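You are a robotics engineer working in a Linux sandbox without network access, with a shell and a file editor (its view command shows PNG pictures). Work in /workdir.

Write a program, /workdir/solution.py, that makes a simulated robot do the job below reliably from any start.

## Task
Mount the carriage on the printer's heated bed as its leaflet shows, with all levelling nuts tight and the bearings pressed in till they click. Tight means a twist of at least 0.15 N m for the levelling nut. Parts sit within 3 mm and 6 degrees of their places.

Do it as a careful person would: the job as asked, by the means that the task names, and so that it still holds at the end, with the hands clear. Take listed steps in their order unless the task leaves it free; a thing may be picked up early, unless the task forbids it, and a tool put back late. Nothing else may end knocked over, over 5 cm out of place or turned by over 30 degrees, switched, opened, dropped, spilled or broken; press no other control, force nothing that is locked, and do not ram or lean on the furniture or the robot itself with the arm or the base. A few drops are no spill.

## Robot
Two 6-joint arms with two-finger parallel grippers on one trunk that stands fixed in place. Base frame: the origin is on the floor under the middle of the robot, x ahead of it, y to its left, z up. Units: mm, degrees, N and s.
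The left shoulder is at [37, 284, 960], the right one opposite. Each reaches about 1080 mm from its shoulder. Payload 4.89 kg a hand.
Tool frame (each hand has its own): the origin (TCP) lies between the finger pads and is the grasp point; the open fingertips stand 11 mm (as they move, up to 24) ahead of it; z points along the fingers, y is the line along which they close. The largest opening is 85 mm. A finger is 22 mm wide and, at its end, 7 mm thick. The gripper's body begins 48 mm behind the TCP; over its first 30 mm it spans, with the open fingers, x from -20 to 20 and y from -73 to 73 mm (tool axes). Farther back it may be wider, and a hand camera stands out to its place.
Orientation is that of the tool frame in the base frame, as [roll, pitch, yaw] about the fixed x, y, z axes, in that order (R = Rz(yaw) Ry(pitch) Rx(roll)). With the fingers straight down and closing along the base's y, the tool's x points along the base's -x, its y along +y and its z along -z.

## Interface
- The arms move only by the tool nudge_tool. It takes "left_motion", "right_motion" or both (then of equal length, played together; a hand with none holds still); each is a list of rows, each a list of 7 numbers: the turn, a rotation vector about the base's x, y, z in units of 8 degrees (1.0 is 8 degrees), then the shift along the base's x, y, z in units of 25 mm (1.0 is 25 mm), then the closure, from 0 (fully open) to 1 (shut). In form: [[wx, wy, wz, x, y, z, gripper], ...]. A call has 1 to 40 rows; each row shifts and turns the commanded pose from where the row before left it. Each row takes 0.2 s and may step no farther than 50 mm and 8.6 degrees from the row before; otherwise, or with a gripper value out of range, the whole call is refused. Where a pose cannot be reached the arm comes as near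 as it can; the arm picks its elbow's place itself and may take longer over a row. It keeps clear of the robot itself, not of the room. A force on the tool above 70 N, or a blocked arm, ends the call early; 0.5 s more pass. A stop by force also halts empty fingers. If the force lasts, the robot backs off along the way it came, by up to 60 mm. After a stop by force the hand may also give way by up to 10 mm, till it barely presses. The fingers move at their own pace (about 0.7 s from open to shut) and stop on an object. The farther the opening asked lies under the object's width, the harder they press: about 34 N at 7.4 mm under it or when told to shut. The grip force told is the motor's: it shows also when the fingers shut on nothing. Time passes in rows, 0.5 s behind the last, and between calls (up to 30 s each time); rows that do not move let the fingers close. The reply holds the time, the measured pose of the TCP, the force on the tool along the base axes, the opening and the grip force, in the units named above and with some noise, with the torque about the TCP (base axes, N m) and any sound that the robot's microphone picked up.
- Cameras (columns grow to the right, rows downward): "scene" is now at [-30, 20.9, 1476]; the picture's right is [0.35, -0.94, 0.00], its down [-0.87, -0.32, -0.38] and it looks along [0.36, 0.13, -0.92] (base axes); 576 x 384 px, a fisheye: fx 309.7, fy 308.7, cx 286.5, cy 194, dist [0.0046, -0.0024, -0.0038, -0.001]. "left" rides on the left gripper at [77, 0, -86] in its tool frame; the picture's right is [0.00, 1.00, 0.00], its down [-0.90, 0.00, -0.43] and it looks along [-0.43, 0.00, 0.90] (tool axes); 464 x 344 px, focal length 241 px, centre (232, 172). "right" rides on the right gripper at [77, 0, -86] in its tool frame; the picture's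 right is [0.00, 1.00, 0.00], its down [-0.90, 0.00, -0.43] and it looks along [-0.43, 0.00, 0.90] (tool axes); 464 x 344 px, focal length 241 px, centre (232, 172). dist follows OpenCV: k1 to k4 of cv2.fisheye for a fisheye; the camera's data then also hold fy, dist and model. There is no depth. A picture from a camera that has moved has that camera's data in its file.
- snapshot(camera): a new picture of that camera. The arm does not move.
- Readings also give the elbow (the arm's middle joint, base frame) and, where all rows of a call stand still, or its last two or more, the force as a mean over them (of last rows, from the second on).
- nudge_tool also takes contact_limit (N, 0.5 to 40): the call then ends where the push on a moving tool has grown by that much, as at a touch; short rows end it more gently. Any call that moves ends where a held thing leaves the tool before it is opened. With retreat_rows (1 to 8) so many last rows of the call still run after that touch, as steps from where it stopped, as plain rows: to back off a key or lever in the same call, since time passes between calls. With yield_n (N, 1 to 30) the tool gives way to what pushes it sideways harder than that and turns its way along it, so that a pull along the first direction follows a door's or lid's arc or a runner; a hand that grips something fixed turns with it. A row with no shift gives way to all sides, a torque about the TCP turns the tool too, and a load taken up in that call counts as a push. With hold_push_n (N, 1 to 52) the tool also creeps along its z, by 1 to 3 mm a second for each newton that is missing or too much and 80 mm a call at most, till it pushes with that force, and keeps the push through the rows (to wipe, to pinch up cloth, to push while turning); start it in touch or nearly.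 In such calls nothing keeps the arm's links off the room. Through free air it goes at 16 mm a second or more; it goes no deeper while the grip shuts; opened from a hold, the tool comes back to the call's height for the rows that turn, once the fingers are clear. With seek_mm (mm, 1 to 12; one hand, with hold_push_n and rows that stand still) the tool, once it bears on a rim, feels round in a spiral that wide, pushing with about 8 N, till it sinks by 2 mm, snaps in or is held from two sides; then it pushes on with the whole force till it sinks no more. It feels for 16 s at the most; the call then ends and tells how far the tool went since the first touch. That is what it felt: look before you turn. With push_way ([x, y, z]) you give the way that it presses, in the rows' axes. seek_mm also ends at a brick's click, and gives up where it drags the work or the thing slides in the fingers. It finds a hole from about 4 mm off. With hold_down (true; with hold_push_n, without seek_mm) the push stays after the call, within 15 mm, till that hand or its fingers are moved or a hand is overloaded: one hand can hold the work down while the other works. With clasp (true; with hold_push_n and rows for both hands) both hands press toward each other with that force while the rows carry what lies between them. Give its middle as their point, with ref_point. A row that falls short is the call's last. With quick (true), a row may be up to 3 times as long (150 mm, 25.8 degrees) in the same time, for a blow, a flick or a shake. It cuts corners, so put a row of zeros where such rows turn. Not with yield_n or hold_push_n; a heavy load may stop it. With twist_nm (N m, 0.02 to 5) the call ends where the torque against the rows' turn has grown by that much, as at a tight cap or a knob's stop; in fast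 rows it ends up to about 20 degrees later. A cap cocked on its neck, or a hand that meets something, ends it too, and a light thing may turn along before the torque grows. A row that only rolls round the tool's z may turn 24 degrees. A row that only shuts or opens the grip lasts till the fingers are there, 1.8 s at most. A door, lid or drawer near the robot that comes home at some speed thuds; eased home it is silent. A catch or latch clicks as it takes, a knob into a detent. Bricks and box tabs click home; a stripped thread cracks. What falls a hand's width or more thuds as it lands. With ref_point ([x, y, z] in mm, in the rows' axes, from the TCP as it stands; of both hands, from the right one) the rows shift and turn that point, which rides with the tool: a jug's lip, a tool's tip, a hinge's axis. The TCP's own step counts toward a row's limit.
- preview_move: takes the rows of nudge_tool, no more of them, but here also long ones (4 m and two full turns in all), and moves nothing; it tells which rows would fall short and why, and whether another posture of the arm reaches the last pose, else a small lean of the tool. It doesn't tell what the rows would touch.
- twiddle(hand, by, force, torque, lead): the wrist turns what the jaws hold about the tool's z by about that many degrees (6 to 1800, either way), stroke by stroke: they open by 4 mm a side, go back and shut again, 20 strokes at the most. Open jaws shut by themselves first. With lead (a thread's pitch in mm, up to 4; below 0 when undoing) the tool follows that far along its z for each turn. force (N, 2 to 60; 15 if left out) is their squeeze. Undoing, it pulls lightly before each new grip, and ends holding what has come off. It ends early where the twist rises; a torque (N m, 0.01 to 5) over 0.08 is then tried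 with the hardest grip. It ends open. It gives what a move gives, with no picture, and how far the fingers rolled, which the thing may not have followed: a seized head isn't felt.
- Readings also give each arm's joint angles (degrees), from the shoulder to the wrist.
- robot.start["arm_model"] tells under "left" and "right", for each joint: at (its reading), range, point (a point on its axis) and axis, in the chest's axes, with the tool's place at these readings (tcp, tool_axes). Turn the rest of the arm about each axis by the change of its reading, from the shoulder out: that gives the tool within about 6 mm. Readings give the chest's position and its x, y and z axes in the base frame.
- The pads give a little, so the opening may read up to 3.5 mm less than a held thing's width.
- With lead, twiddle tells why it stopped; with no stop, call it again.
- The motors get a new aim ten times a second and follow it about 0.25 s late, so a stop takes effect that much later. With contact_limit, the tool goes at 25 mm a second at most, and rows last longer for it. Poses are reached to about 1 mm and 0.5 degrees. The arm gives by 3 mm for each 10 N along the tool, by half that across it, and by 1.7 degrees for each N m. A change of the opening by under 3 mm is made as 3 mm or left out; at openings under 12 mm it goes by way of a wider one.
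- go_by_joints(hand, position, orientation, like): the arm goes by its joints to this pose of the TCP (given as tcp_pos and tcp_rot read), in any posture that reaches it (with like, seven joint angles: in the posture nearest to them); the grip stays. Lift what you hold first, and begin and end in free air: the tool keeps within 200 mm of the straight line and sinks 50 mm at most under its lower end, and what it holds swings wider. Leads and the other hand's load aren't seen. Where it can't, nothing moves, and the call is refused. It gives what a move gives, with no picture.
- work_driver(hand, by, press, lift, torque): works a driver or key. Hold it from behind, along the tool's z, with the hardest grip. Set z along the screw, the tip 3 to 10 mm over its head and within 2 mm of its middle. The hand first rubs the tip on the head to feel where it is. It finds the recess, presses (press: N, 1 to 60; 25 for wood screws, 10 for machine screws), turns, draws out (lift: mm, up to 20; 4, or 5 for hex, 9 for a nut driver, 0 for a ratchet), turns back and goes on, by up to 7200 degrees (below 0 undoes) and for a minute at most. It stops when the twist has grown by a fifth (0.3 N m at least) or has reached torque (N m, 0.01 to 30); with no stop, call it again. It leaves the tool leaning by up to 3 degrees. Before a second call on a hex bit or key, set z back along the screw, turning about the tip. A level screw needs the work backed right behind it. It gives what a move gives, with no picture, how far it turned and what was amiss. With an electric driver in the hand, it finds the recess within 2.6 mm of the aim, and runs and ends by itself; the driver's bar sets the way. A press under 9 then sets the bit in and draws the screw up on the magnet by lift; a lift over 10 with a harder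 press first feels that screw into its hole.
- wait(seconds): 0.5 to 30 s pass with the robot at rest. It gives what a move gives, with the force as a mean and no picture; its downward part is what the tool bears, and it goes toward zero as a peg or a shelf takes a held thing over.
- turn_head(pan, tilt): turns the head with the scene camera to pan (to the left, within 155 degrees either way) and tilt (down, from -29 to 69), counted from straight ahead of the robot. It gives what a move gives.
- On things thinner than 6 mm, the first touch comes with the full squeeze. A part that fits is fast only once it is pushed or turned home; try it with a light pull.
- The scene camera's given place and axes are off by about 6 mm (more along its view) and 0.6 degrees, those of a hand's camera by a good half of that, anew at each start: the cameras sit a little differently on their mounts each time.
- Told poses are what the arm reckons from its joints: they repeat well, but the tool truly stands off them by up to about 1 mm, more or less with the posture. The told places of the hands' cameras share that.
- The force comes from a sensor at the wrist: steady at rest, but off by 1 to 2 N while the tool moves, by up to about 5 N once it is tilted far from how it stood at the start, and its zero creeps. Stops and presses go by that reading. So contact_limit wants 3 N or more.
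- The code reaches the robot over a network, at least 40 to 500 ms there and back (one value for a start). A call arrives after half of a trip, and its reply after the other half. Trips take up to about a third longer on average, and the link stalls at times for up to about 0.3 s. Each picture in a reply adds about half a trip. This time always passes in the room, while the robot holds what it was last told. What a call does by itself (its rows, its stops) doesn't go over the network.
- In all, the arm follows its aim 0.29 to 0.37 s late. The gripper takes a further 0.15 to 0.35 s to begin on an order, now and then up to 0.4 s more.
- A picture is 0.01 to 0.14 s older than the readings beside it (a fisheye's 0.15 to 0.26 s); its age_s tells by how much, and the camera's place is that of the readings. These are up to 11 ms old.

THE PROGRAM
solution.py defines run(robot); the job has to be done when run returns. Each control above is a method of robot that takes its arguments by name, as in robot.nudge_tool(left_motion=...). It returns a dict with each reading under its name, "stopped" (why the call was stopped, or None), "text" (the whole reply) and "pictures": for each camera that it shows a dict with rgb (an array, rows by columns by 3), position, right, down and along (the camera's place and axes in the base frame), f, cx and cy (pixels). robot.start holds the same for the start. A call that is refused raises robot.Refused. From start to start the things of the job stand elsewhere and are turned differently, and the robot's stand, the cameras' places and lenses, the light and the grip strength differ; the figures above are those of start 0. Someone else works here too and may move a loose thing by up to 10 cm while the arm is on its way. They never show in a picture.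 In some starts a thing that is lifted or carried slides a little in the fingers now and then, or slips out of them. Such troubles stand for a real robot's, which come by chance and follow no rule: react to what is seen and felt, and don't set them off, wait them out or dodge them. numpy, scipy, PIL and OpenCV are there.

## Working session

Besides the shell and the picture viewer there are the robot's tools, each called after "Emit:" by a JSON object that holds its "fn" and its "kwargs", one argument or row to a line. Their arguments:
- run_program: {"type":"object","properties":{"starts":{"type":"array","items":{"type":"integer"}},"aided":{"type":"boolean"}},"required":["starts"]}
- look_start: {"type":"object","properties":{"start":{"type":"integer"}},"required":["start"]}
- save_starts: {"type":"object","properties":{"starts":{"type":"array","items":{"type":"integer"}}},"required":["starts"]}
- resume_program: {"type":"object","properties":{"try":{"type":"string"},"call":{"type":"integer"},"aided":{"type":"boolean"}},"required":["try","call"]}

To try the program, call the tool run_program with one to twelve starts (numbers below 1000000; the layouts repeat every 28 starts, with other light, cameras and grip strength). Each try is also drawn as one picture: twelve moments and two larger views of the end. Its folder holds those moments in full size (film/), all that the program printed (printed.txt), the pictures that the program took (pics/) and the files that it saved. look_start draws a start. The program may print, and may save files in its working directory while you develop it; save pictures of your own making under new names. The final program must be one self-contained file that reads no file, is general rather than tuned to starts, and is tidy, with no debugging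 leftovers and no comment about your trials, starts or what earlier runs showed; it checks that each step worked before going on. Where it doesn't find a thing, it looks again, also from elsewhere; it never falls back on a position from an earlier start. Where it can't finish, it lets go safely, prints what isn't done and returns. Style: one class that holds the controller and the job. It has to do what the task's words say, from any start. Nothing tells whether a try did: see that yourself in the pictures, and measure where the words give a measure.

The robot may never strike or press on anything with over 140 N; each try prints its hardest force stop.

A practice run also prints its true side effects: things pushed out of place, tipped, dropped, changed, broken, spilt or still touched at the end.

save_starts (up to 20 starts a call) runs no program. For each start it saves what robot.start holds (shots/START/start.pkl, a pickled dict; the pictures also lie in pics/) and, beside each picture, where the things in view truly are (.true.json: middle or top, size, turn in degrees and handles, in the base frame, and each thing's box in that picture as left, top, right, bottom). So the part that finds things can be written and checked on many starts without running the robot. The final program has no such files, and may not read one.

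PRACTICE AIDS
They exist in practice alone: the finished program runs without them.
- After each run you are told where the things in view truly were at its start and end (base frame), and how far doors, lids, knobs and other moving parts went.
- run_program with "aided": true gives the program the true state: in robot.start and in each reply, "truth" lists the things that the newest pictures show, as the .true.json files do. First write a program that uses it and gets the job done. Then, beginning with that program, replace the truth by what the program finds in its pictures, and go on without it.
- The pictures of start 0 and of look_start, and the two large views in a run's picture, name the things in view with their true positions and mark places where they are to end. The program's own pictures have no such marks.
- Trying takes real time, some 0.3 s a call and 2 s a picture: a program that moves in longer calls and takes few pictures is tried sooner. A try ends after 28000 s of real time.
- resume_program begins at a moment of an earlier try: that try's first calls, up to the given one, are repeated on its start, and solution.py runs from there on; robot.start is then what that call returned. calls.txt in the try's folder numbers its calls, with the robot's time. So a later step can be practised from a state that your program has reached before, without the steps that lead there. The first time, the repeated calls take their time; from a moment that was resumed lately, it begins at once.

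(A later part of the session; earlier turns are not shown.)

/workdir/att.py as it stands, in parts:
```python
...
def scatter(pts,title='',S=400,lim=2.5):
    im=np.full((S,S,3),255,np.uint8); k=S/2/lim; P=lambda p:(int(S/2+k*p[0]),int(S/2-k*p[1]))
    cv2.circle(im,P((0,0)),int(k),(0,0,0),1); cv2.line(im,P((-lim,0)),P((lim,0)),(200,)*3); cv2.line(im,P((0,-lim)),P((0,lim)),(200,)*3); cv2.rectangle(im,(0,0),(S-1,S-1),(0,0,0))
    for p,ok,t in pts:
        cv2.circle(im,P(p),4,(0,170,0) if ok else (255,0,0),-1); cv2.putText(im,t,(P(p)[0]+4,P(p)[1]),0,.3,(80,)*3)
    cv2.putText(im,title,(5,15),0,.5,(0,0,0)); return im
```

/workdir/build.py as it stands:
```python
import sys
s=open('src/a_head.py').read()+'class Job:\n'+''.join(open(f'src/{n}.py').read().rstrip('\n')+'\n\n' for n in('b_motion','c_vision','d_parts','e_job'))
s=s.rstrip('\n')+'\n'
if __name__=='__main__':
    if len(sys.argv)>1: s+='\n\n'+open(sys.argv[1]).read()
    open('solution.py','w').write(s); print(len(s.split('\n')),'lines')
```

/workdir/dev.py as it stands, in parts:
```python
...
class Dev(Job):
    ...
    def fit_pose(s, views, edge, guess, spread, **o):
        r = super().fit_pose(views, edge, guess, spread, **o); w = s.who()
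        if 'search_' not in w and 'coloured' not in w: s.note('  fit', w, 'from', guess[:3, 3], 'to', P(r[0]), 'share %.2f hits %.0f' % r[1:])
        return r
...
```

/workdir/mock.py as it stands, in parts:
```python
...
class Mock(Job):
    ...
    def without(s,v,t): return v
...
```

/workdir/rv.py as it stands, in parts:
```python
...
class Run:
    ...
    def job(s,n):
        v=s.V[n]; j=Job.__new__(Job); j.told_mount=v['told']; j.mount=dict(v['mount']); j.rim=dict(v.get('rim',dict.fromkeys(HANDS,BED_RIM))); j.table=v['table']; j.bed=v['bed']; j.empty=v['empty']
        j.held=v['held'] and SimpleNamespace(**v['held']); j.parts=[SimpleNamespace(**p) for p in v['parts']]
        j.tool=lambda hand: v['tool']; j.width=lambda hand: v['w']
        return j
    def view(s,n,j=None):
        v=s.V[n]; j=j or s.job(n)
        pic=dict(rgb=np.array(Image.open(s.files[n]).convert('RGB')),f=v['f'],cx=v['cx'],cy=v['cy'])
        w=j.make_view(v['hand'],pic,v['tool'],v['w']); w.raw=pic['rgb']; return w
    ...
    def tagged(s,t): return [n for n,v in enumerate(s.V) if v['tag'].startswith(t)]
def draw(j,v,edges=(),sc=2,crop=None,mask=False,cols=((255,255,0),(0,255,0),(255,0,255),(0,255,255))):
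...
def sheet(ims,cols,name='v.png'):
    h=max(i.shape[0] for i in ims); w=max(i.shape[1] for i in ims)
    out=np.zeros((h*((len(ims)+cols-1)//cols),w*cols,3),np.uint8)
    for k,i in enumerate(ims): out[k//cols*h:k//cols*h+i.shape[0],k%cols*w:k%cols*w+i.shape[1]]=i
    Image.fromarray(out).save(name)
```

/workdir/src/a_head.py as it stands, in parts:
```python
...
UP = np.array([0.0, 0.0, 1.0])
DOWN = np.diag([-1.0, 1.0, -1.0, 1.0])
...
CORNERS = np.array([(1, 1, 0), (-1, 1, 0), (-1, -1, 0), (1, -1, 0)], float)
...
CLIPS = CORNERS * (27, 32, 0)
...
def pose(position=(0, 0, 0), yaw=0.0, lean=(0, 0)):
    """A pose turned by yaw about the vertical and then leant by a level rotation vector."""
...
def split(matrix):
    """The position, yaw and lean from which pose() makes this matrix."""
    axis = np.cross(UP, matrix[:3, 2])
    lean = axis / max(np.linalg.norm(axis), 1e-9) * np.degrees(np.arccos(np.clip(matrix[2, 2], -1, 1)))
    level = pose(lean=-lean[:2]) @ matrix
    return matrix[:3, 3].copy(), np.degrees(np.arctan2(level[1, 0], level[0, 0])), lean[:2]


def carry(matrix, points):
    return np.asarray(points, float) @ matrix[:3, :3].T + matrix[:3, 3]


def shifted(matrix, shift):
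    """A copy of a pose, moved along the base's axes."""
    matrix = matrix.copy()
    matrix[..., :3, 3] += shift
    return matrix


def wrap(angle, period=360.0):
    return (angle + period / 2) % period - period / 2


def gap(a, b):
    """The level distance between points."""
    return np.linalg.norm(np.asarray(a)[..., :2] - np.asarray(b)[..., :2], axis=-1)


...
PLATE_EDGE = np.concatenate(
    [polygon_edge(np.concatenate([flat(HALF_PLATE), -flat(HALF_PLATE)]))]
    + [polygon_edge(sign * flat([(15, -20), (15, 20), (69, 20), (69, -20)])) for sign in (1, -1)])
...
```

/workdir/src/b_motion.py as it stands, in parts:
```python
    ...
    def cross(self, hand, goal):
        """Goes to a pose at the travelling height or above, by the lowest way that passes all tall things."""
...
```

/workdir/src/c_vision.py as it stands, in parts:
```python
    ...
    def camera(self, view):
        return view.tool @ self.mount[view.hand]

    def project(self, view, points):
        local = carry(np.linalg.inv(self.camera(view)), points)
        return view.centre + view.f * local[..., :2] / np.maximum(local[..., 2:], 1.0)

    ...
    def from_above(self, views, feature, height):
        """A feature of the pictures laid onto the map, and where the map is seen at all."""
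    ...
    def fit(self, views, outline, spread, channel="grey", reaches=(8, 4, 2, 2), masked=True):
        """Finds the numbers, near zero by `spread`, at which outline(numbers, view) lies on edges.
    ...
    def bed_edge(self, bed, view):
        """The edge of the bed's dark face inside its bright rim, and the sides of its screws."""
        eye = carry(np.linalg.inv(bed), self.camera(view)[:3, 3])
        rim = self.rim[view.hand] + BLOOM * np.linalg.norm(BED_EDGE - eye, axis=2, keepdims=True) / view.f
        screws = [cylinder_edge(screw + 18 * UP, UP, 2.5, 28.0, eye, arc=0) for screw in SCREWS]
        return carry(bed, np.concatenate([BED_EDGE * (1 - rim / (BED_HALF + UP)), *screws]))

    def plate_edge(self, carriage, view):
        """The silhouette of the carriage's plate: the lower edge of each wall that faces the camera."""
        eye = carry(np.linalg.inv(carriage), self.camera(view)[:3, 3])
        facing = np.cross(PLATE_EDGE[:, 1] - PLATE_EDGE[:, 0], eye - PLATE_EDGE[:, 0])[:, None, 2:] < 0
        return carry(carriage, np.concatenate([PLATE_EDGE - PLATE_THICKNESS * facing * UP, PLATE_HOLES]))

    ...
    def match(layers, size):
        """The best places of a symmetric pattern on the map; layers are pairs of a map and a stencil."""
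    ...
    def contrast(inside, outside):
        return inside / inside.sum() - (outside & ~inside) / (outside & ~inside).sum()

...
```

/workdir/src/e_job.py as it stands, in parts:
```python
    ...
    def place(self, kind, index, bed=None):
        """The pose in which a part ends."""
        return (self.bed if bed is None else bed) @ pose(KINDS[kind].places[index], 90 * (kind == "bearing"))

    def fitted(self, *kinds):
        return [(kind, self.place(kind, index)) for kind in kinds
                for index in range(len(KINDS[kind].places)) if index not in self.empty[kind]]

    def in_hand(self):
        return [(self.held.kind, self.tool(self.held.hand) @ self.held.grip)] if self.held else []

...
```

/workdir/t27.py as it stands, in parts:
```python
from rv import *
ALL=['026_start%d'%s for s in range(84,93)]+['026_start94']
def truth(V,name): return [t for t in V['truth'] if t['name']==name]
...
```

```bash
cd /workdir; cat > t26.py <<'EOF'
from rv import *
R=Run('026_start92'); ims=[]
for n in (89,):
    j=R.job(n); v=j.without(R.view(n),j.fitted('nut','bearing')+j.in_hand())
    c,sh,h=j.fit_pose([v],j.plate_edge,j.place('carriage',0),(20,20,0,5,0,0),reaches=(14,8,4,2,2)); print(n,sh,h)
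    ims.append(draw(j,v,[j.plate_edge(c,v),j.bed_edge(shifted(c,-22*UP),v)],sc=5,crop=(40,70,350,290)))
sheet(ims,1)
EOF
python3 t26.py; grep CAL runs/026_start*/dev.txt | cut -c10-150
```

```text
89 0.47191011235955055 42.0
start84/dev.txt:44 CAL left 0.92 [ 1.3 -5.5  1.8] y0.1 l[0.  0.2] table 739.4 TRUE d[ 0. -0.] z[740.0, 779.0] y-87.0 t0
start84/dev.txt:62 CAL right 0.91 [1.2 0.3 0.5] y-0.1 l[ 0. -0.] table 739.4 TRUE d[-0.2  0.1] z[740.0, 779.0] y-87.0 t0
start85/dev.txt:49 CAL left 0.95 [-3.2 -6.5  0.7] y0.1 l[-0.2  0. ] table 739.6 TRUE d[ 0.5 -0.5] z[740.0, 779.0] y-90.0 t0
start85/dev.txt:68 CAL right 0.94 [ 3.1 -0.2  2.3] y-0.0 l[0.2 0.1] table 739.6 TRUE d[ 0.6 -0.3] z[740.0, 779.0] y-90.0 t0
start86/dev.txt:55 CAL left 0.96 [ 3.2 -1.5 -5.4] y0.1 l[0.  0.2] table 738.7 TRUE d[-0.8 -0.4] z[740.0, 779.0] y91.0 t0
start86/dev.txt:74 CAL right 0.98 [-3.9  1.1  4.2] y-0.1 l[ 0.  -0.4] table 738.7 TRUE d[-0.3  1.6] z[740.0, 779.0] y91.0 t0
start87/dev.txt:50 CAL left 0.93 [-1.2  3.6 -2.7] y-0.1 l[ 0.  -0.3] table 739.5 TRUE d[ 0.7 -0.4] z[740.0, 779.0] y-90.0 t0
start87/dev.txt:69 CAL right 0.89 [-2.4 -2.1  0.2] y-0.1 l[-0.1 -0.2] table 739.5 TRUE d[ 0.  -0.7] z[740.0, 779.0] y-90.0 t0
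start88/dev.txt:49 CAL left 0.95 [-0.1  0.4  0. ] y0.0 l[-0.4  0. ] table 738.6 TRUE d[0.1 0.8] z[740.0, 779.0] y-87.0 t0
start88/dev.txt:69 CAL right 0.92 [0.6 1.2 6.1] y-0.2 l[ 0.1 -0.3] table 738.6 TRUE d[ 0.8 -0.4] z[740.0, 779.0] y-87.0 t0
start89/dev.txt:44 CAL left 0.97 [-0.5 -3.1 -6.6] y-0.0 l[ 0. -0.] table 739.3 TRUE d[0.9 0.3] z[740.0, 779.0] y-54.0 t0
start89/dev.txt:63 CAL right 0.94 [ 1.9  1.6 -1.7] y-0.2 l[-0.1 -0.2] table 739.3 TRUE d[0.3 0.1] z[740.0, 779.0] y-54.0 t0
start90/dev.txt:59 CAL left 0.95 [-0.7  3.6 -4.6] y0.1 l[-0.1  0. ] table 739.0 TRUE d[-0.2 -0.2] z[740.0, 779.0] y-89.0 t0
start90/dev.txt:80 CAL right 0.96 [0.6 0.8 7.6] y0.1 l[-0.2  0.1] table 739.0 TRUE d[-0.3 -0.3] z[740.0, 779.0] y-89.0 t0
start91/dev.txt:43 CAL left 0.94 [-1.8 -3.9 -2.2] y-0.1 l[-0.1 -0.1] table 739.1 TRUE d[0.3 1.1] z[740.0, 779.0] y-91.0 t0
start91/dev.txt:62 CAL right 0.93 [-2.2 -1.4 -1. ] y0.0 l[-0.1 -0. ] table 739.1 TRUE d[-0.1  0.6] z[740.0, 779.0] y-91.0 t0
start92/dev.txt:47 CAL left 0.97 [-0.5 -2.1 -0.8] y0.0 l[ 0.1 -0. ] table 739.0 TRUE d[-0.3 -0.9] z[740.0, 779.0] y-45.0 t0
start92/dev.txt:63 CAL right 0.95 [-0.3 -1.  -1. ] y0.1 l[-0.4  0.2] table 739.0 TRUE d[-0.7 -1.4] z[740.0, 779.0] y-45.0 t0
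start93/dev.txt:144 CAL left 0.93 [-4.3 -6.4 -2.6] y0.0 l[ 0.4 -0.1] table 739.5 TRUE d[0.5 0.2] z[740.0, 779.0] y-90.0 t0
start93/dev.txt:165 CAL right 0.93 [ 0.8 -4.1 -4.2] y-0.1 l[-0.1 -0.1] table 739.5 TRUE d[ 0.4 -0.1] z[740.0, 779.0] y-90.0 t0
start94/dev.txt:54 CAL left 0.95 [-1.1 -0.7 -4.9] y-0.0 l[-0.1 -0.1] table 739.5 TRUE d[-0.4  0.1] z[740.0, 779.0] y-93.0 t0
start94/dev.txt:76 CAL right 0.91 [-0.4  0.5  6.7] y0.1 l[-0.   0.2] table 739.5 TRUE d[-0.1 -0.1] z[740.0, 779.0] y-93.0 t0
start95/dev.txt:44 CAL left 0.94 [1.3 2.7 0.7] y0.1 l[0.3 0.2] table 739.5 TRUE d[ 0.9 -0.6] z[740.0, 779.0] y-88.0 t0
start95/dev.txt:62 CAL right 0.91 [-2.8 -0.1 -1.4] y0.1 l[-0.3  0.1] table 739.5 TRUE d[-1.   0.4] z[740.0, 779.0] y-88.0 t0
```

View /workdir/v.png

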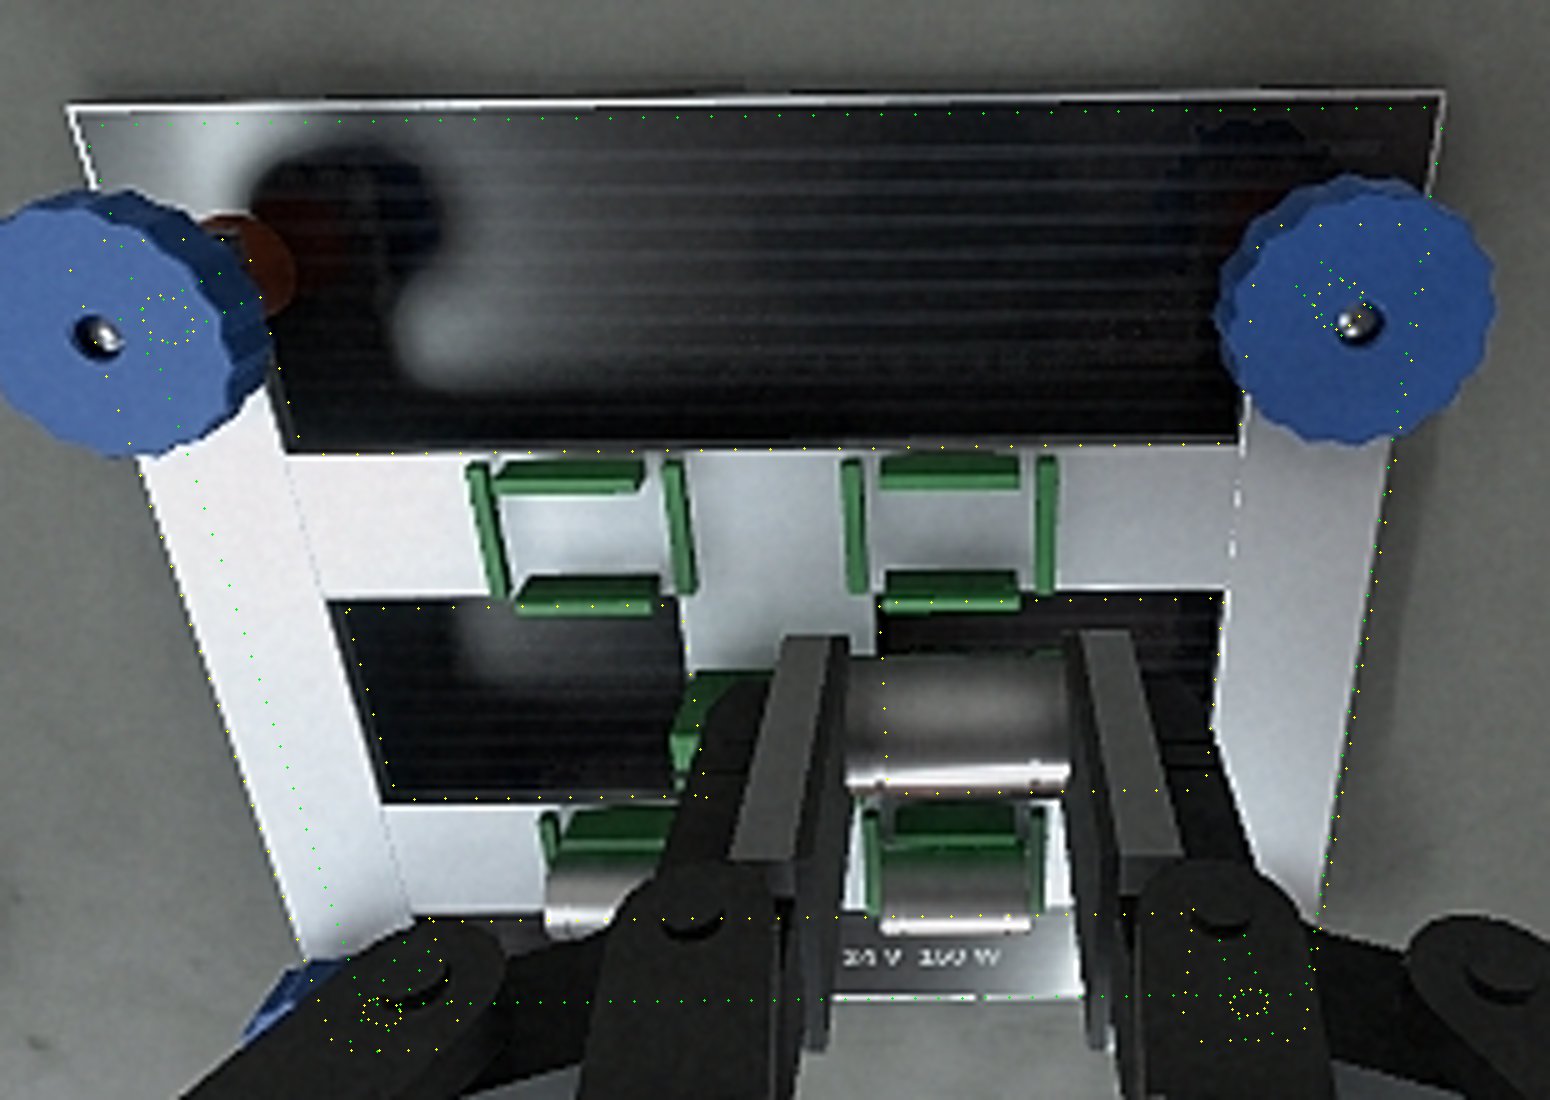

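```bash
cd /workdir; cat > t28.py <<'EOF'
from rv import *
ALL=['026_start%d'%s for s in (84,85,86,87,88,89,90,91,92,94)]
def rect(c,h,nx,ny):
    C=c+CORNERS*h; out=[]
    for k,(a,b) in enumerate(zip(C,np.roll(C,-1,0))):
        n=(nx,ny)[k%2]
        out+=[(a+t*(b-a),a+(t+.01)*(b-a)) for t in (np.arange(n)+.5)/n]
    return np.array(out)
D0=np.array([27,32,14,1.5,11,3,9.2,1.4,11,11.])
def clips(d):
    cx,cy,sx,st,sl,sh,ly,lt,ll,lh=d; E=[];W=[]
    for c in CORNERS*(cx,cy,0):
        for s in(1,-1):
            e=rect(c+(s*sx,0,sh),(st,sl,0),1,4); E.append(e); W+=[sh]*len(e)
            e=rect(c+(0,s*ly,lh),(ll,lt,0),4,1); E.append(e); W+=[lh]*len(e)
    return np.concatenate(E),np.array(W)
def edge(j,c,g,v,d):
    eye=carry(np.linalg.inv(g),j.camera(v)[:3,3])
    E,W=clips(d); E0,_=clips(D0)
    f=np.cross(E0[:,1]-E0[:,0],eye-E0[:,0])[:,2]<0
    E=(E-(W*f)[:,None,None]*UP)[:,::-1]
    f=np.cross(PLATE_EDGE[:,1]-PLATE_EDGE[:,0],eye-PLATE_EDGE[:,0])[:,2]<0
    return carry(c,np.concatenate([E,PLATE_EDGE[~f]]))
if __name__=='__main__':
  res=[];ims=[]
  for name in ALL:
    R=Run(name)
    ns=[n for n in R.tagged('aim') if R.V[n]['held']['kind']=='bearing'][:1]+[n for n in R.tagged('confirm') if not R.V[n]['empty']['carriage']][:1]
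    for n in ns:
        j=R.job(n); v=j.without(R.view(n),j.fitted('nut','bearing')+j.in_hand()); g=j.place('carriage',0)
        c,sh,h=j.fit_pose([v],j.plate_edge,g,(20,20,2,5,0,0),reaches=(14,8,4,2,2)); p,y,l=split(c)
        x,sh2,h2=j.fit([v],lambda x,w:edge(j,pose(p+x[:3],y+x[3]),g,w,D0+x[4:]),(5,5,2,2,.5,.5,1,1,1,1,1,1,1,2),reaches=(3,2,2,2),channel='steel')
        res.append(D0+x[4:]); print(name[-2:],n,x[:4],D0+x[4:],'%.2f %.2f'%(sh,sh2))
        if name[-2:] in('92','84') and R.V[n]['held']: ims.append(draw(j,v,[edge(j,pose(p+x[:3],y+x[3]),g,v,D0+x[4:])],sc=6,crop=(90,130,320,230)))
  print(np.median(res,0)); sheet(ims,1)
EOF
python3 t28.py
```

```text
84 71 [-0.39 -0.1   0.12  0.5 ] [26.92 32.24 14.02  1.39 10.63  3.09  9.64  0.92 10.22  9.14] 0.80 0.73
84 33 [ 0.1   0.17  0.91 -0.  ] [27.   31.62 14.02  1.46 10.37  2.11  9.52  1.08  9.92 11.23] 0.78 0.77
85 52 [ 0.26 -0.01  0.16 -0.02] [26.98 32.26 14.05  1.32 10.63  2.71  9.42  1.46 10.86 10.18] 0.75 0.74
85 33 [-0.01  0.15  0.93  0.04] [27.07 31.66 14.15  1.42 10.43  2.05  9.65  1.2  10.1  12.76] 0.79 0.89
86 62 [ 0.05 -0.07  0.12  0.06] [27.02 31.99 14.09  1.28 10.68  2.78  9.43  1.36  9.77 10.07] 0.87 0.83
86 43 [ 0.12  0.19  0.9  -0.  ] [27.07 31.7  14.05  1.38 10.4   2.06  9.52  1.15 10.05 12.05] 0.81 0.83
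87 63 [ 0.45 -0.06  0.31 -0.01] [27.04 32.1  14.07  1.18 11.21  2.51  9.49  1.76 10.07 12.16] 0.72 0.76
87 44 [-0.01 -0.06  0.23 -0.01] [26.96 31.78 14.03  1.41 10.54  2.77  9.58  1.24 10.04 11.49] 0.89 0.88
88 67 [ 0.22 -0.02 -0.18 -0.1 ] [27.06 31.89 14.1   1.44 10.8   2.69  9.87  1.56 10.    9.28] 0.83 0.88
88 46 [0.05 0.01 0.47 0.01] [27.08 31.78 14.1   1.39 10.52  2.65  9.61  1.34  9.89 10.88] 0.85 0.88
89 59 [-0.06 -0.05  0.14  0.3 ] [26.95 32.07 14.05  1.3  10.87  2.9   9.48  1.47 10.69 10.34] 0.75 0.73
89 40 [0.08 0.24 0.5  0.04] [27.04 31.71 14.08  1.37 10.47  2.46  9.53  1.22  9.79 10.81] 0.79 0.82
90 62 [ 0.1  -0.02 -0.02  0.13] [27.09 32.   14.14  1.41 10.8   2.33  9.47  1.36  9.95  9.9 ] 0.81 0.83
90 39 [-0.03  0.18  0.64  0.04] [27.04 31.82 14.05  1.39 10.49  2.36  9.65  1.22  9.77 11.17] 0.81 0.86
91 60 [ 0.07 -0.04  0.08  0.08] [26.97 32.25 14.11  1.41 10.77  2.68  9.49  1.22 10.13 10.76] 0.69 0.78
91 33 [-0.01  0.03  0.4  -0.  ] [26.99 31.75 14.07  1.37 10.61  2.55  9.55  1.24  9.93 11.17] 0.87 0.89
92 61 [ 0.03 -0.18 -0.09  0.37] [26.91 32.23 14.04  1.42 10.64  3.04  9.58  1.14 10.06  9.85] 0.71 0.76
92 40 [ 0.   -0.01  0.31  0.03] [27.   31.72 14.1   1.37 10.51  2.61  9.55  1.26  9.95 11.73] 0.84 0.89
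94 56 [ 0.21 -0.06 -0.13 -0.02] [27.08 32.16 14.08  1.39 10.89  2.87  9.48  1.41  9.98 10.16] 0.82 0.84
94 33 [-0.04  0.03  0.48 -0.03] [27.01 31.87 14.04  1.37 10.52  2.7   9.72  1.26  9.97 11.14] 0.85 0.92
[27.02 31.88 14.07  1.39 10.62  2.67  9.54  1.25  9.99 10.85]
```

View /workdir/v.png

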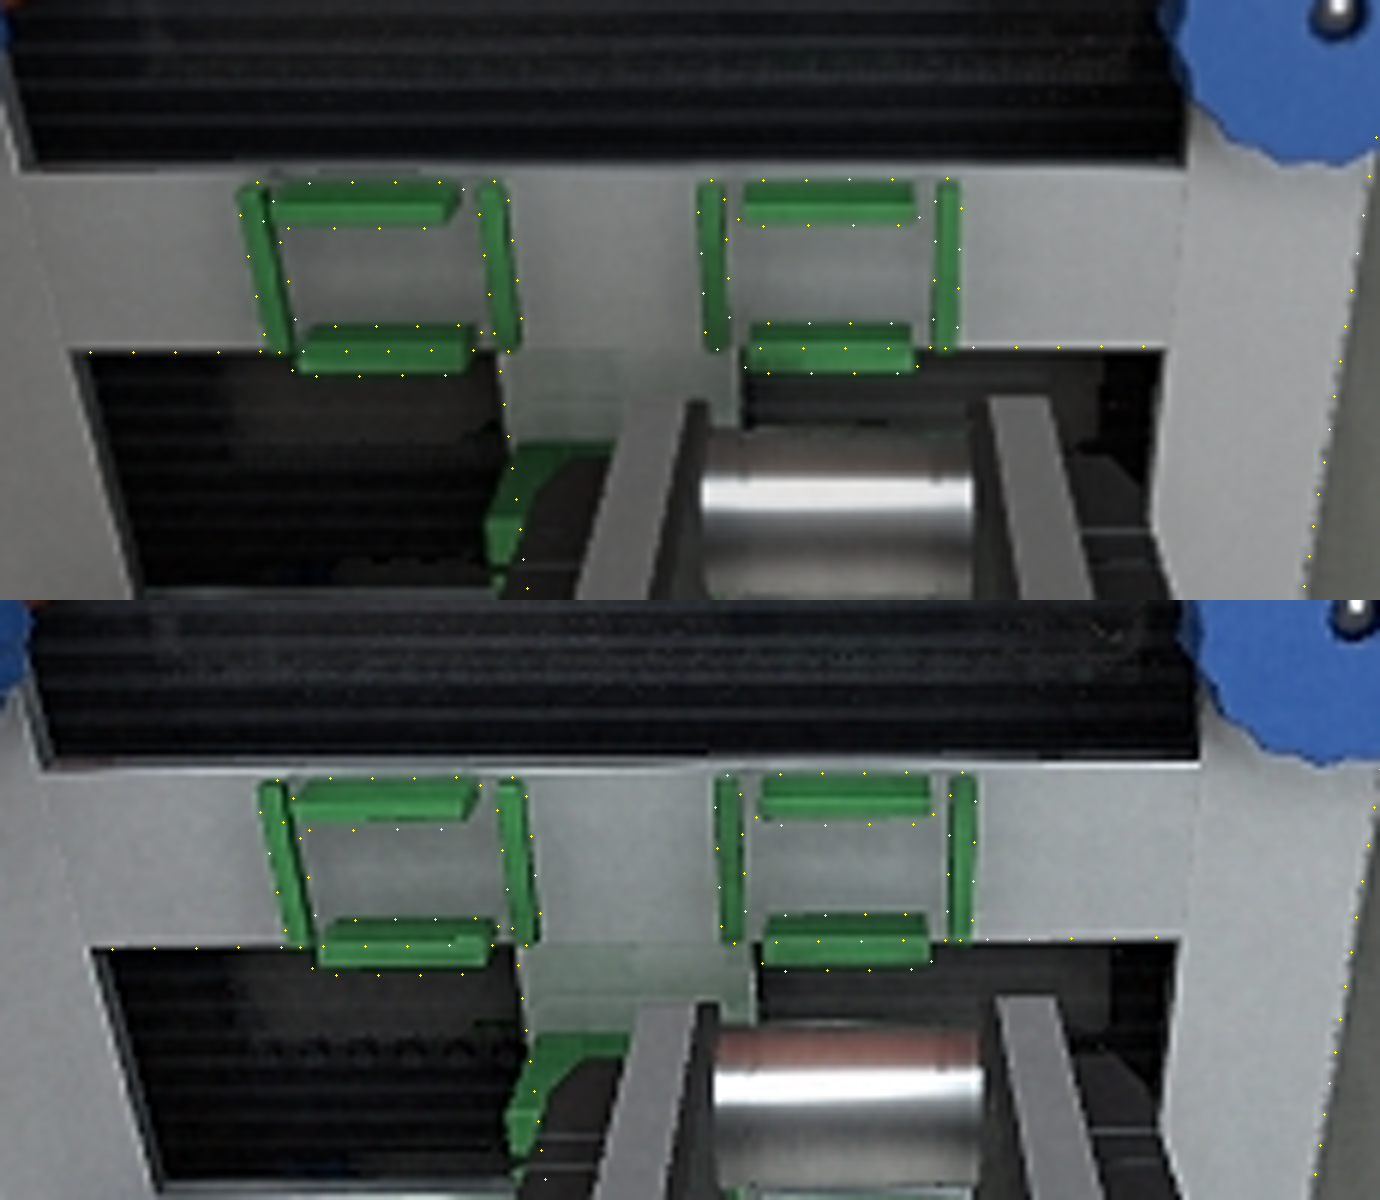

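```bash
cd /workdir; cat > t29.py <<'EOF'
from rv import *
from att import scatter
import re
ALL=['026_start%d'%s for s in (84,85,86,87,88,89,90,91,92,94)]
def truth(V,name): return [t for t in V['truth'] if t['name']==name]
def battempts(ALL):
    out=[]
    for name in ALL:
        R=Run(name); n=None
        for l in open(R.dir+'/dev.txt'):
            m=re.match(r'\d+ LOOK (\d+) aim',l)
            if m: n=int(m[1])
            if 'feel<put_on' in l and R.V[n]['held']['kind']=='bearing':
                p,r=[np.array(eval(x)) for x in re.findall(r'\[([-\d., ]+)\]',l)[:2]]
                T=pose(p); T[:3,:3]=Rotation.from_euler('xyz',r,degrees=True).as_matrix()
                out.append((R,n,T,p[2]-R.V[n]['table']-(R.V[n]['tool']@R.V[n]['held']['grip'])[2,3]*-1*0-R.V[n]['held']['grip'][2,3]-34.2))
    return out
if __name__=='__main__':
  pts=[]
  for R,n,T,h in battempts(ALL):
    V=R.V[n]; t=truth(V,'bed carriage')[0]; tb=max(truth(V,'linear bearing'),key=lambda t:t['centre'][2])
    b=carry(T@np.linalg.inv(V['tool']),tb['centre']); C=carry(pose(t['centre'],t['yaw']),CLIPS); c=C[gap(C,b).argmin()]
    d=(b-c)[:2]@T[:2,:2]; print(R.dir[-2:],n,d,'h %.1f'%h,'true z %.1f'%b[2],'yaw',wrap(tb['yaw']-t['yaw']+split(T@DOWN)[1]-split(V['tool']@DOWN)[1],180).round(1),tb['tilt'])
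    pts.append((d,h<1.8,'%.1f'%h))
  sheet([scatter(pts,S=800,lim=3.5)],1)
EOF
python3 t29.py
```

```text
84 71 [-1.61  0.84] h 3.0 true z 777.0 yaw -1.0 1
84 72 [-2.06  1.52] h 3.3 true z 777.2 yaw -1.5 0
84 73 [-1.55  0.36] h 3.4 true z 777.0 yaw -1.5 0
84 74 [-0.63  0.27] h 0.1 true z 773.9 yaw -0.0 0
84 77 [-0.73  0.58] h 2.6 true z 777.5 yaw -0.9 4
84 78 [-0.92  1.07] h 2.7 true z 777.5 yaw -1.5 4
84 79 [-0.99 -0.41] h 2.8 true z 777.7 yaw -1.0 4
84 80 [-0.16  0.52] h -0.2 true z 773.9 yaw -1.0 4
84 85 [-1.87  1.  ] h 0.1 true z 774.5 yaw -1.5 2
84 90 [1.21 0.21] h 0.2 true z 774.7 yaw -1.1 1
85 52 [-1.92  0.72] h 2.2 true z 776.3 yaw -0.5 1
85 53 [-1.39  2.02] h 3.0 true z 776.7 yaw -1.0 1
85 54 [-1.35 -0.54] h 3.2 true z 777.2 yaw -1.0 1
85 55 [-0.4  0.9] h 0.2 true z 774.2 yaw 0.5 1
85 58 [-1.1  0.8] h 0.8 true z 775.1 yaw -1.0 1
85 63 [-0.96 -0.09] h 1.9 true z 775.7 yaw -1.0 2
85 64 [-1.04  1.  ] h 2.7 true z 776.4 yaw -0.9 2
85 65 [-1.19  0.26] h 2.5 true z 776.7 yaw -1.0 2
85 66 [0.69 0.52] h -0.0 true z 774.3 yaw -0.5 1
85 71 [0.8  0.24] h -0.0 true z 774.0 yaw 0.0 0
86 62 [-0.48 -0.51] h -0.2 true z 774.5 yaw 0.5 1
86 65 [-0.16  0.85] h 0.3 true z 774.3 yaw 0.0 1
86 68 [0.4 0.7] h 0.2 true z 774.3 yaw -1.0 0
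86 71 [-0.17 -0.77] h 0.0 true z 774.3 yaw -0.5 1
87 63 [-0.48 -0.04] h 0.4 true z 775.0 yaw 0.5 5
87 66 [ 0.46 -0.75] h 0.1 true z 774.0 yaw -1.5 1
87 71 [-0.3  -0.58] h 0.5 true z 774.6 yaw -0.5 2
87 84 [-2.67 -0.61] h 4.0 true z 777.8 yaw 1.0 2
87 85 [-1.94  0.57] h 4.6 true z 778.6 yaw 1.1 2
87 86 [-1.88 -1.62] h 3.2 true z 777.8 yaw 0.9 2
87 87 [-0.52 -0.56] h 1.0 true z 775.3 yaw 1.0 2
88 67 [-0.4   0.26] h 0.1 true z 774.9 yaw -1.0 0
88 70 [-0.15  1.13] h 2.7 true z 776.5 yaw 0.0 0
88 71 [-0.4   2.02] h 3.4 true z 777.6 yaw 0.0 0
88 72 [0.3  0.31] h 0.3 true z 774.6 yaw 0.0 0
88 75 [ 0.14 -0.15] h 0.6 true z 774.4 yaw -1.4 2
88 80 [0.96 0.38] h 0.3 true z 773.9 yaw 0.5 3
89 59 [-0.51  0.44] h 0.0 true z 774.0 yaw -0.9 2
89 85 [-1.9  -0.82] h 2.4 true z 776.5 yaw 0.5 1
89 86 [-2.51  0.03] h 2.6 true z 777.0 yaw 0.5 1
89 87 [-0.05 -0.84] h 3.2 true z 777.7 yaw 0.5 1
89 88 [ 1.15 -1.07] h 0.1 true z 774.4 yaw 0.0 1
89 93 [-1.1  -0.85] h 2.4 true z 776.9 yaw -0.5 2
89 94 [-0.66 -0.1 ] h 1.2 true z 775.7 yaw -0.0 2
89 97 [-0.18  0.18] h 0.2 true z 774.5 yaw -0.4 1
90 62 [-0.25 -0.45] h 0.0 true z 774.5 yaw -1.5 2
90 65 [-1.19  0.58] h 0.4 true z 774.7 yaw -0.6 1
90 68 [-0.52  0.64] h 0.2 true z 773.8 yaw -1.5 1
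90 73 [0.77 0.85] h 0.4 true z 774.6 yaw -1.5 3
91 60 [0.52 0.07] h 2.0 true z 775.8 yaw -0.4 2
91 61 [0.63 1.42] h 3.1 true z 776.8 yaw -1.0 2
91 62 [ 0.37 -0.41] h 0.1 true z 774.7 yaw -1.5 2
91 65 [0.29 0.39] h 0.0 true z 773.8 yaw -0.5 3
91 68 [ 0.59 -0.18] h 0.1 true z 774.6 yaw -1.5 2
91 73 [-0.42  0.38] h 3.0 true z 776.9 yaw 0.0 2
91 74 [-1.84  1.83] h 3.1 true z 777.2 yaw 0.0 1
91 75 [-0.63  0.27] h 0.4 true z 774.8 yaw 0.0 2
92 61 [-1.17  0.3 ] h 2.6 true z 777.0 yaw 0.0 1
92 62 [-2.42  0.39] h 3.0 true z 776.9 yaw 1.2 0
92 63 [-2.07 -0.33] h 2.8 true z 776.6 yaw 1.5 0
92 64 [-0.87  1.52] h 3.1 true z 777.3 yaw -0.2 0
92 65 [-2.08  0.76] h 1.9 true z 775.6 yaw 0.0 0
92 74 [-0.07  0.62] h 0.3 true z 774.4 yaw -1.0 1
92 77 [0.61 0.12] h 0.1 true z 774.2 yaw -0.5 1
94 56 [ 0.26 -0.09] h 0.1 true z 774.7 yaw 0.5 1
94 59 [-0.62  0.08] h 0.4 true z 774.6 yaw 0.6 0
94 66 [-0.49  0.24] h 0.4 true z 773.8 yaw 0.0 1
94 71 [-1.2  -0.23] h 0.3 true z 774.8 yaw 0.5 2
```

View /workdir/v.png

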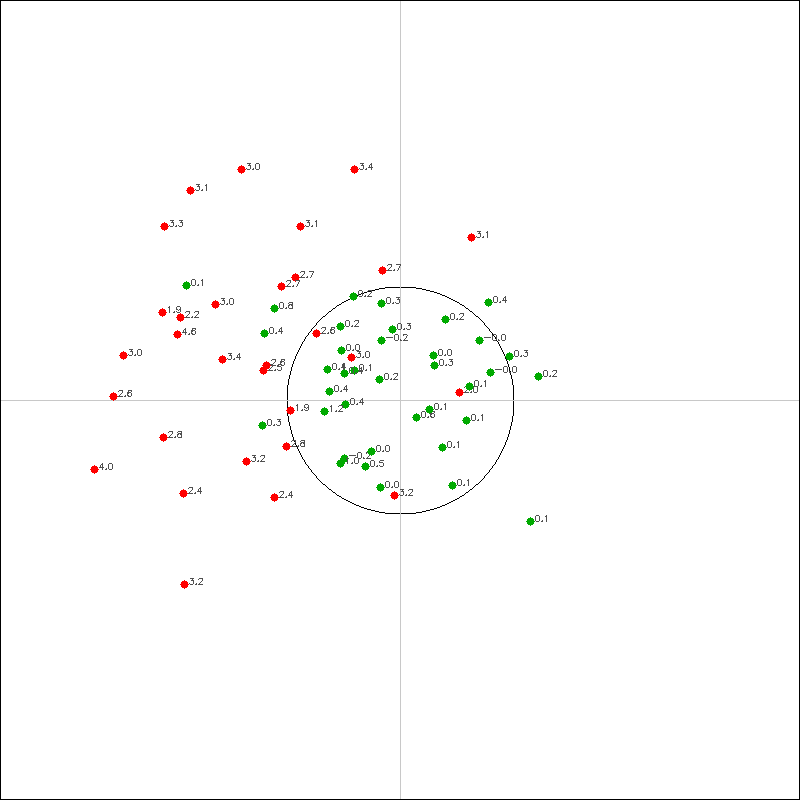

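```bash
cd /workdir; cat > t30.py <<'EOF'
from rv import *
ims=[]
for name,kind,t0 in (('026_start93','silicone spacer',415),('026_start95','levelling nut',630)):
    R=Run(name); ns=[n for n in R.tagged('inspect') if R.V[n]['time']>t0]
    pick=ns[:4]+ns[8:10] if '93' in name else ns[:2]+R.tagged('inspect')[-20:-18]+R.tagged('inspect')[:2]
    for n in pick:
        V=R.V[n]; j=R.job(n); v=R.view(n)
        T=[t for t in V['truth'] if t['name'] in('silicone spacer','levelling nut')]
        t=min(T,key=lambda t:gap(t['centre'],V['tool'][:3,3])-1000*(t['tilt']>20)*(t['name']==kind)); 
        u=j.project(v,np.array(t['centre'],float)).astype(int); u=np.clip(u,45,(419,299)); print(n,{k:t[k] for k in t if k not in('box',)})
        ims.append(draw(j,v,sc=3,crop=(u[0]-45,u[1]-45,u[0]+45,u[1]+45)))
sheet(ims,6)
EOF
python3 t30.py | cut -c1-250
```

```text
46 {'name': 'silicone spacer', 'centre': [689.0, 175.0, 747.0], 'size': [16.0, 16.0, 18.0], 'yaw': 60.0, 'tilt': 90, 'foot_top_z': [737.0, 758.0]}
47 {'name': 'silicone spacer', 'centre': [689.0, 175.0, 747.0], 'size': [16.0, 16.0, 18.0], 'yaw': 60.0, 'tilt': 90, 'foot_top_z': [737.0, 758.0]}
56 {'name': 'silicone spacer', 'centre': [690.0, 177.0, 747.0], 'size': [16.0, 16.0, 18.0], 'yaw': 75.0, 'tilt': 90, 'foot_top_z': [737.0, 758.0]}
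57 {'name': 'silicone spacer', 'centre': [690.0, 177.0, 747.0], 'size': [16.0, 16.0, 18.0], 'yaw': 75.0, 'tilt': 90, 'foot_top_z': [737.0, 758.0]}
77 {'name': 'silicone spacer', 'centre': [661.0, 235.0, 747.0], 'size': [16.0, 16.0, 18.0], 'yaw': 75.0, 'tilt': 90, 'foot_top_z': [737.0, 758.0]}
78 {'name': 'silicone spacer', 'centre': [661.0, 235.0, 747.0], 'size': [16.0, 16.0, 18.0], 'yaw': 75.0, 'tilt': 90, 'foot_top_z': [737.0, 758.0]}
50 {'name': 'levelling nut', 'centre': [738.0, -12.0, 747.0], 'size': [34.0, 34.0, 14.0], 'yaw': -84.0, 'tilt': 180, 'foot_top_z': [740.0, 754.0]}
51 {'name': 'levelling nut', 'centre': [738.0, -12.0, 747.0], 'size': [34.0, 34.0, 14.0], 'yaw': -84.0, 'tilt': 180, 'foot_top_z': [740.0, 754.0]}
42 {'name': 'levelling nut', 'centre': [862.0, 29.0, 774.0], 'size': [34.0, 34.0, 14.0], 'yaw': 144.0, 'tilt': 0, 'foot_top_z': [767.0, 781.0]}
43 {'name': 'levelling nut', 'centre': [774.0, -41.0, 747.0], 'size': [34.0, 34.0, 14.0], 'yaw': -173.0, 'tilt': 0, 'foot_top_z': [740.0, 754.0]}
12 {'name': 'silicone spacer', 'centre': [684.0, 285.0, 749.0], 'size': [16.0, 16.0, 18.0], 'yaw': -31.0, 'tilt': 0, 'foot_top_z': [740.0, 758.0]}
13 {'name': 'silicone spacer', 'centre': [627.0, 253.0, 749.0], 'size': [16.0, 16.0, 18.0], 'yaw': 115.0, 'tilt': 0, 'foot_top_z': [740.0, 758.0]}
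```

View /workdir/v.png

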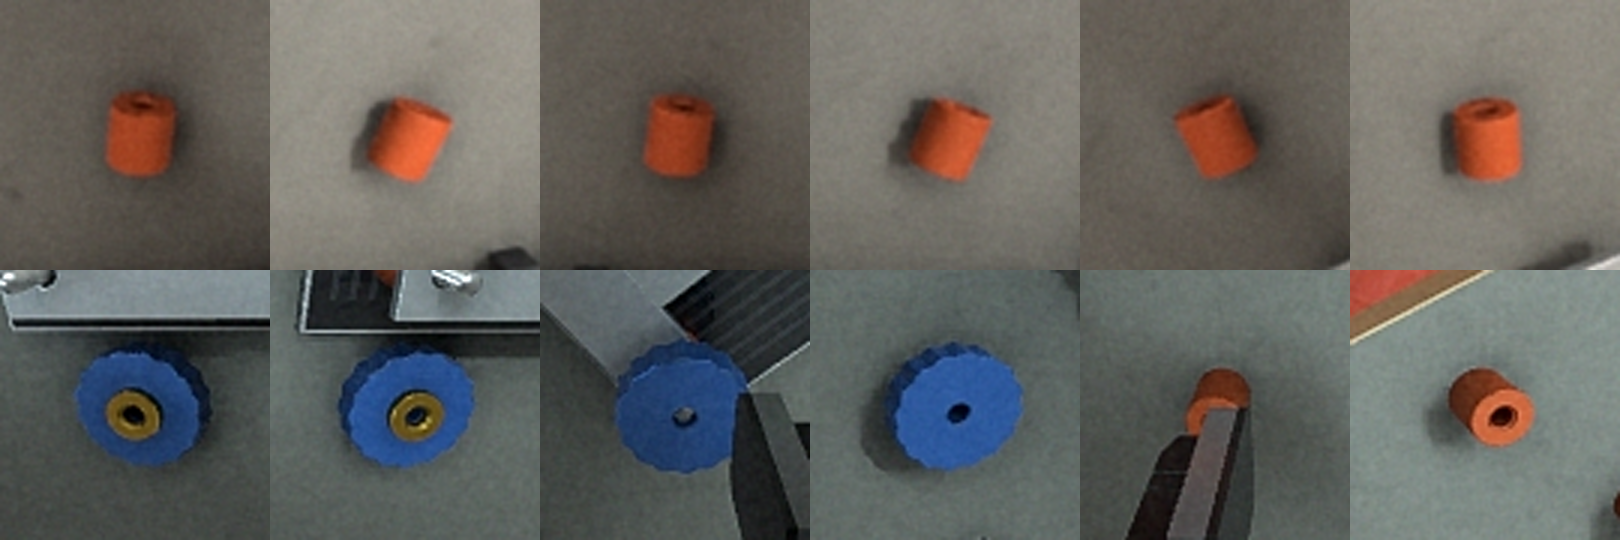

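```bash
cd /workdir; cat > t31.py <<'EOF'
from rv import *
R=Run('026_start93'); j=R.job(5); views=[R.view(n,j) for n in range(6)]
height=745
shade,_=j.from_above(views,j.shade,height)
places=j.match([(-shade, lambda x, y: j.contrast((x < 100) & (y < 90), (x < 120) & (y < 110)))], 164); print(places)
ims=[]
for k,(p,y) in enumerate(places):
  for i,v in enumerate(views):
    b,sh,h=j.fit_pose([v],j.bed_edge,pose([*p,height],y),(20,20,10,5,0,0)); 
    if h>20: print(k,i,b[:3,3],'%.2f %.0f'%(sh,h))
    if k==0 and i<4: ims.append(draw(j,v,[j.bed_edge(b,v)],sc=2))
sheet(ims,2)
EOF
python3 t31.py
```

```text
[(array([818., -24.]), 88), (array([818., -12.]), 0), (array([822., -40.]), 64), (array([818., -36.]), 112)]
0 0 [819.75 -19.89 747.14] 0.56 111
0 1 [817.83 -17.35 745.75] 0.50 99
0 2 [802.81  -9.05 785.28] 0.71 96
0 3 [816.59 -17.77 745.65] 0.49 81
0 4 [822.71 -24.76 747.47] 0.53 45
0 5 [815.33 -25.75 745.84] 0.52 54
1 0 [828.39 -23.05 700.49] 0.48 97
1 1 [826.11  23.42 698.57] 0.47 94
1 2 [829.9  -12.75 746.36] 0.45 63
1 3 [826.36  -8.25 746.37] 0.40 62
1 4 [818.46 -16.13 743.33] 0.57 48
1 5 [853.11 -27.11 711.46] 0.45 51
2 0 [824.1  -43.41 744.42] 0.13 27
2 1 [819.5  -52.66 767.01] 0.15 30
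2 2 [820.36 -28.44 762.38] 0.17 23
2 3 [814.09 -48.94 755.2 ] 0.20 31
2 5 [821.67 -37.76 746.23] 0.36 40
3 0 [816.22 -30.17 751.99] 0.17 34
3 1 [817.36 -34.1  742.71] 0.15 30
3 2 [818.15 -37.9  750.1 ] 0.20 27
3 3 [804.97 -51.58 764.1 ] 0.16 29
3 5 [807.35 -41.84 744.63] 0.28 31
```

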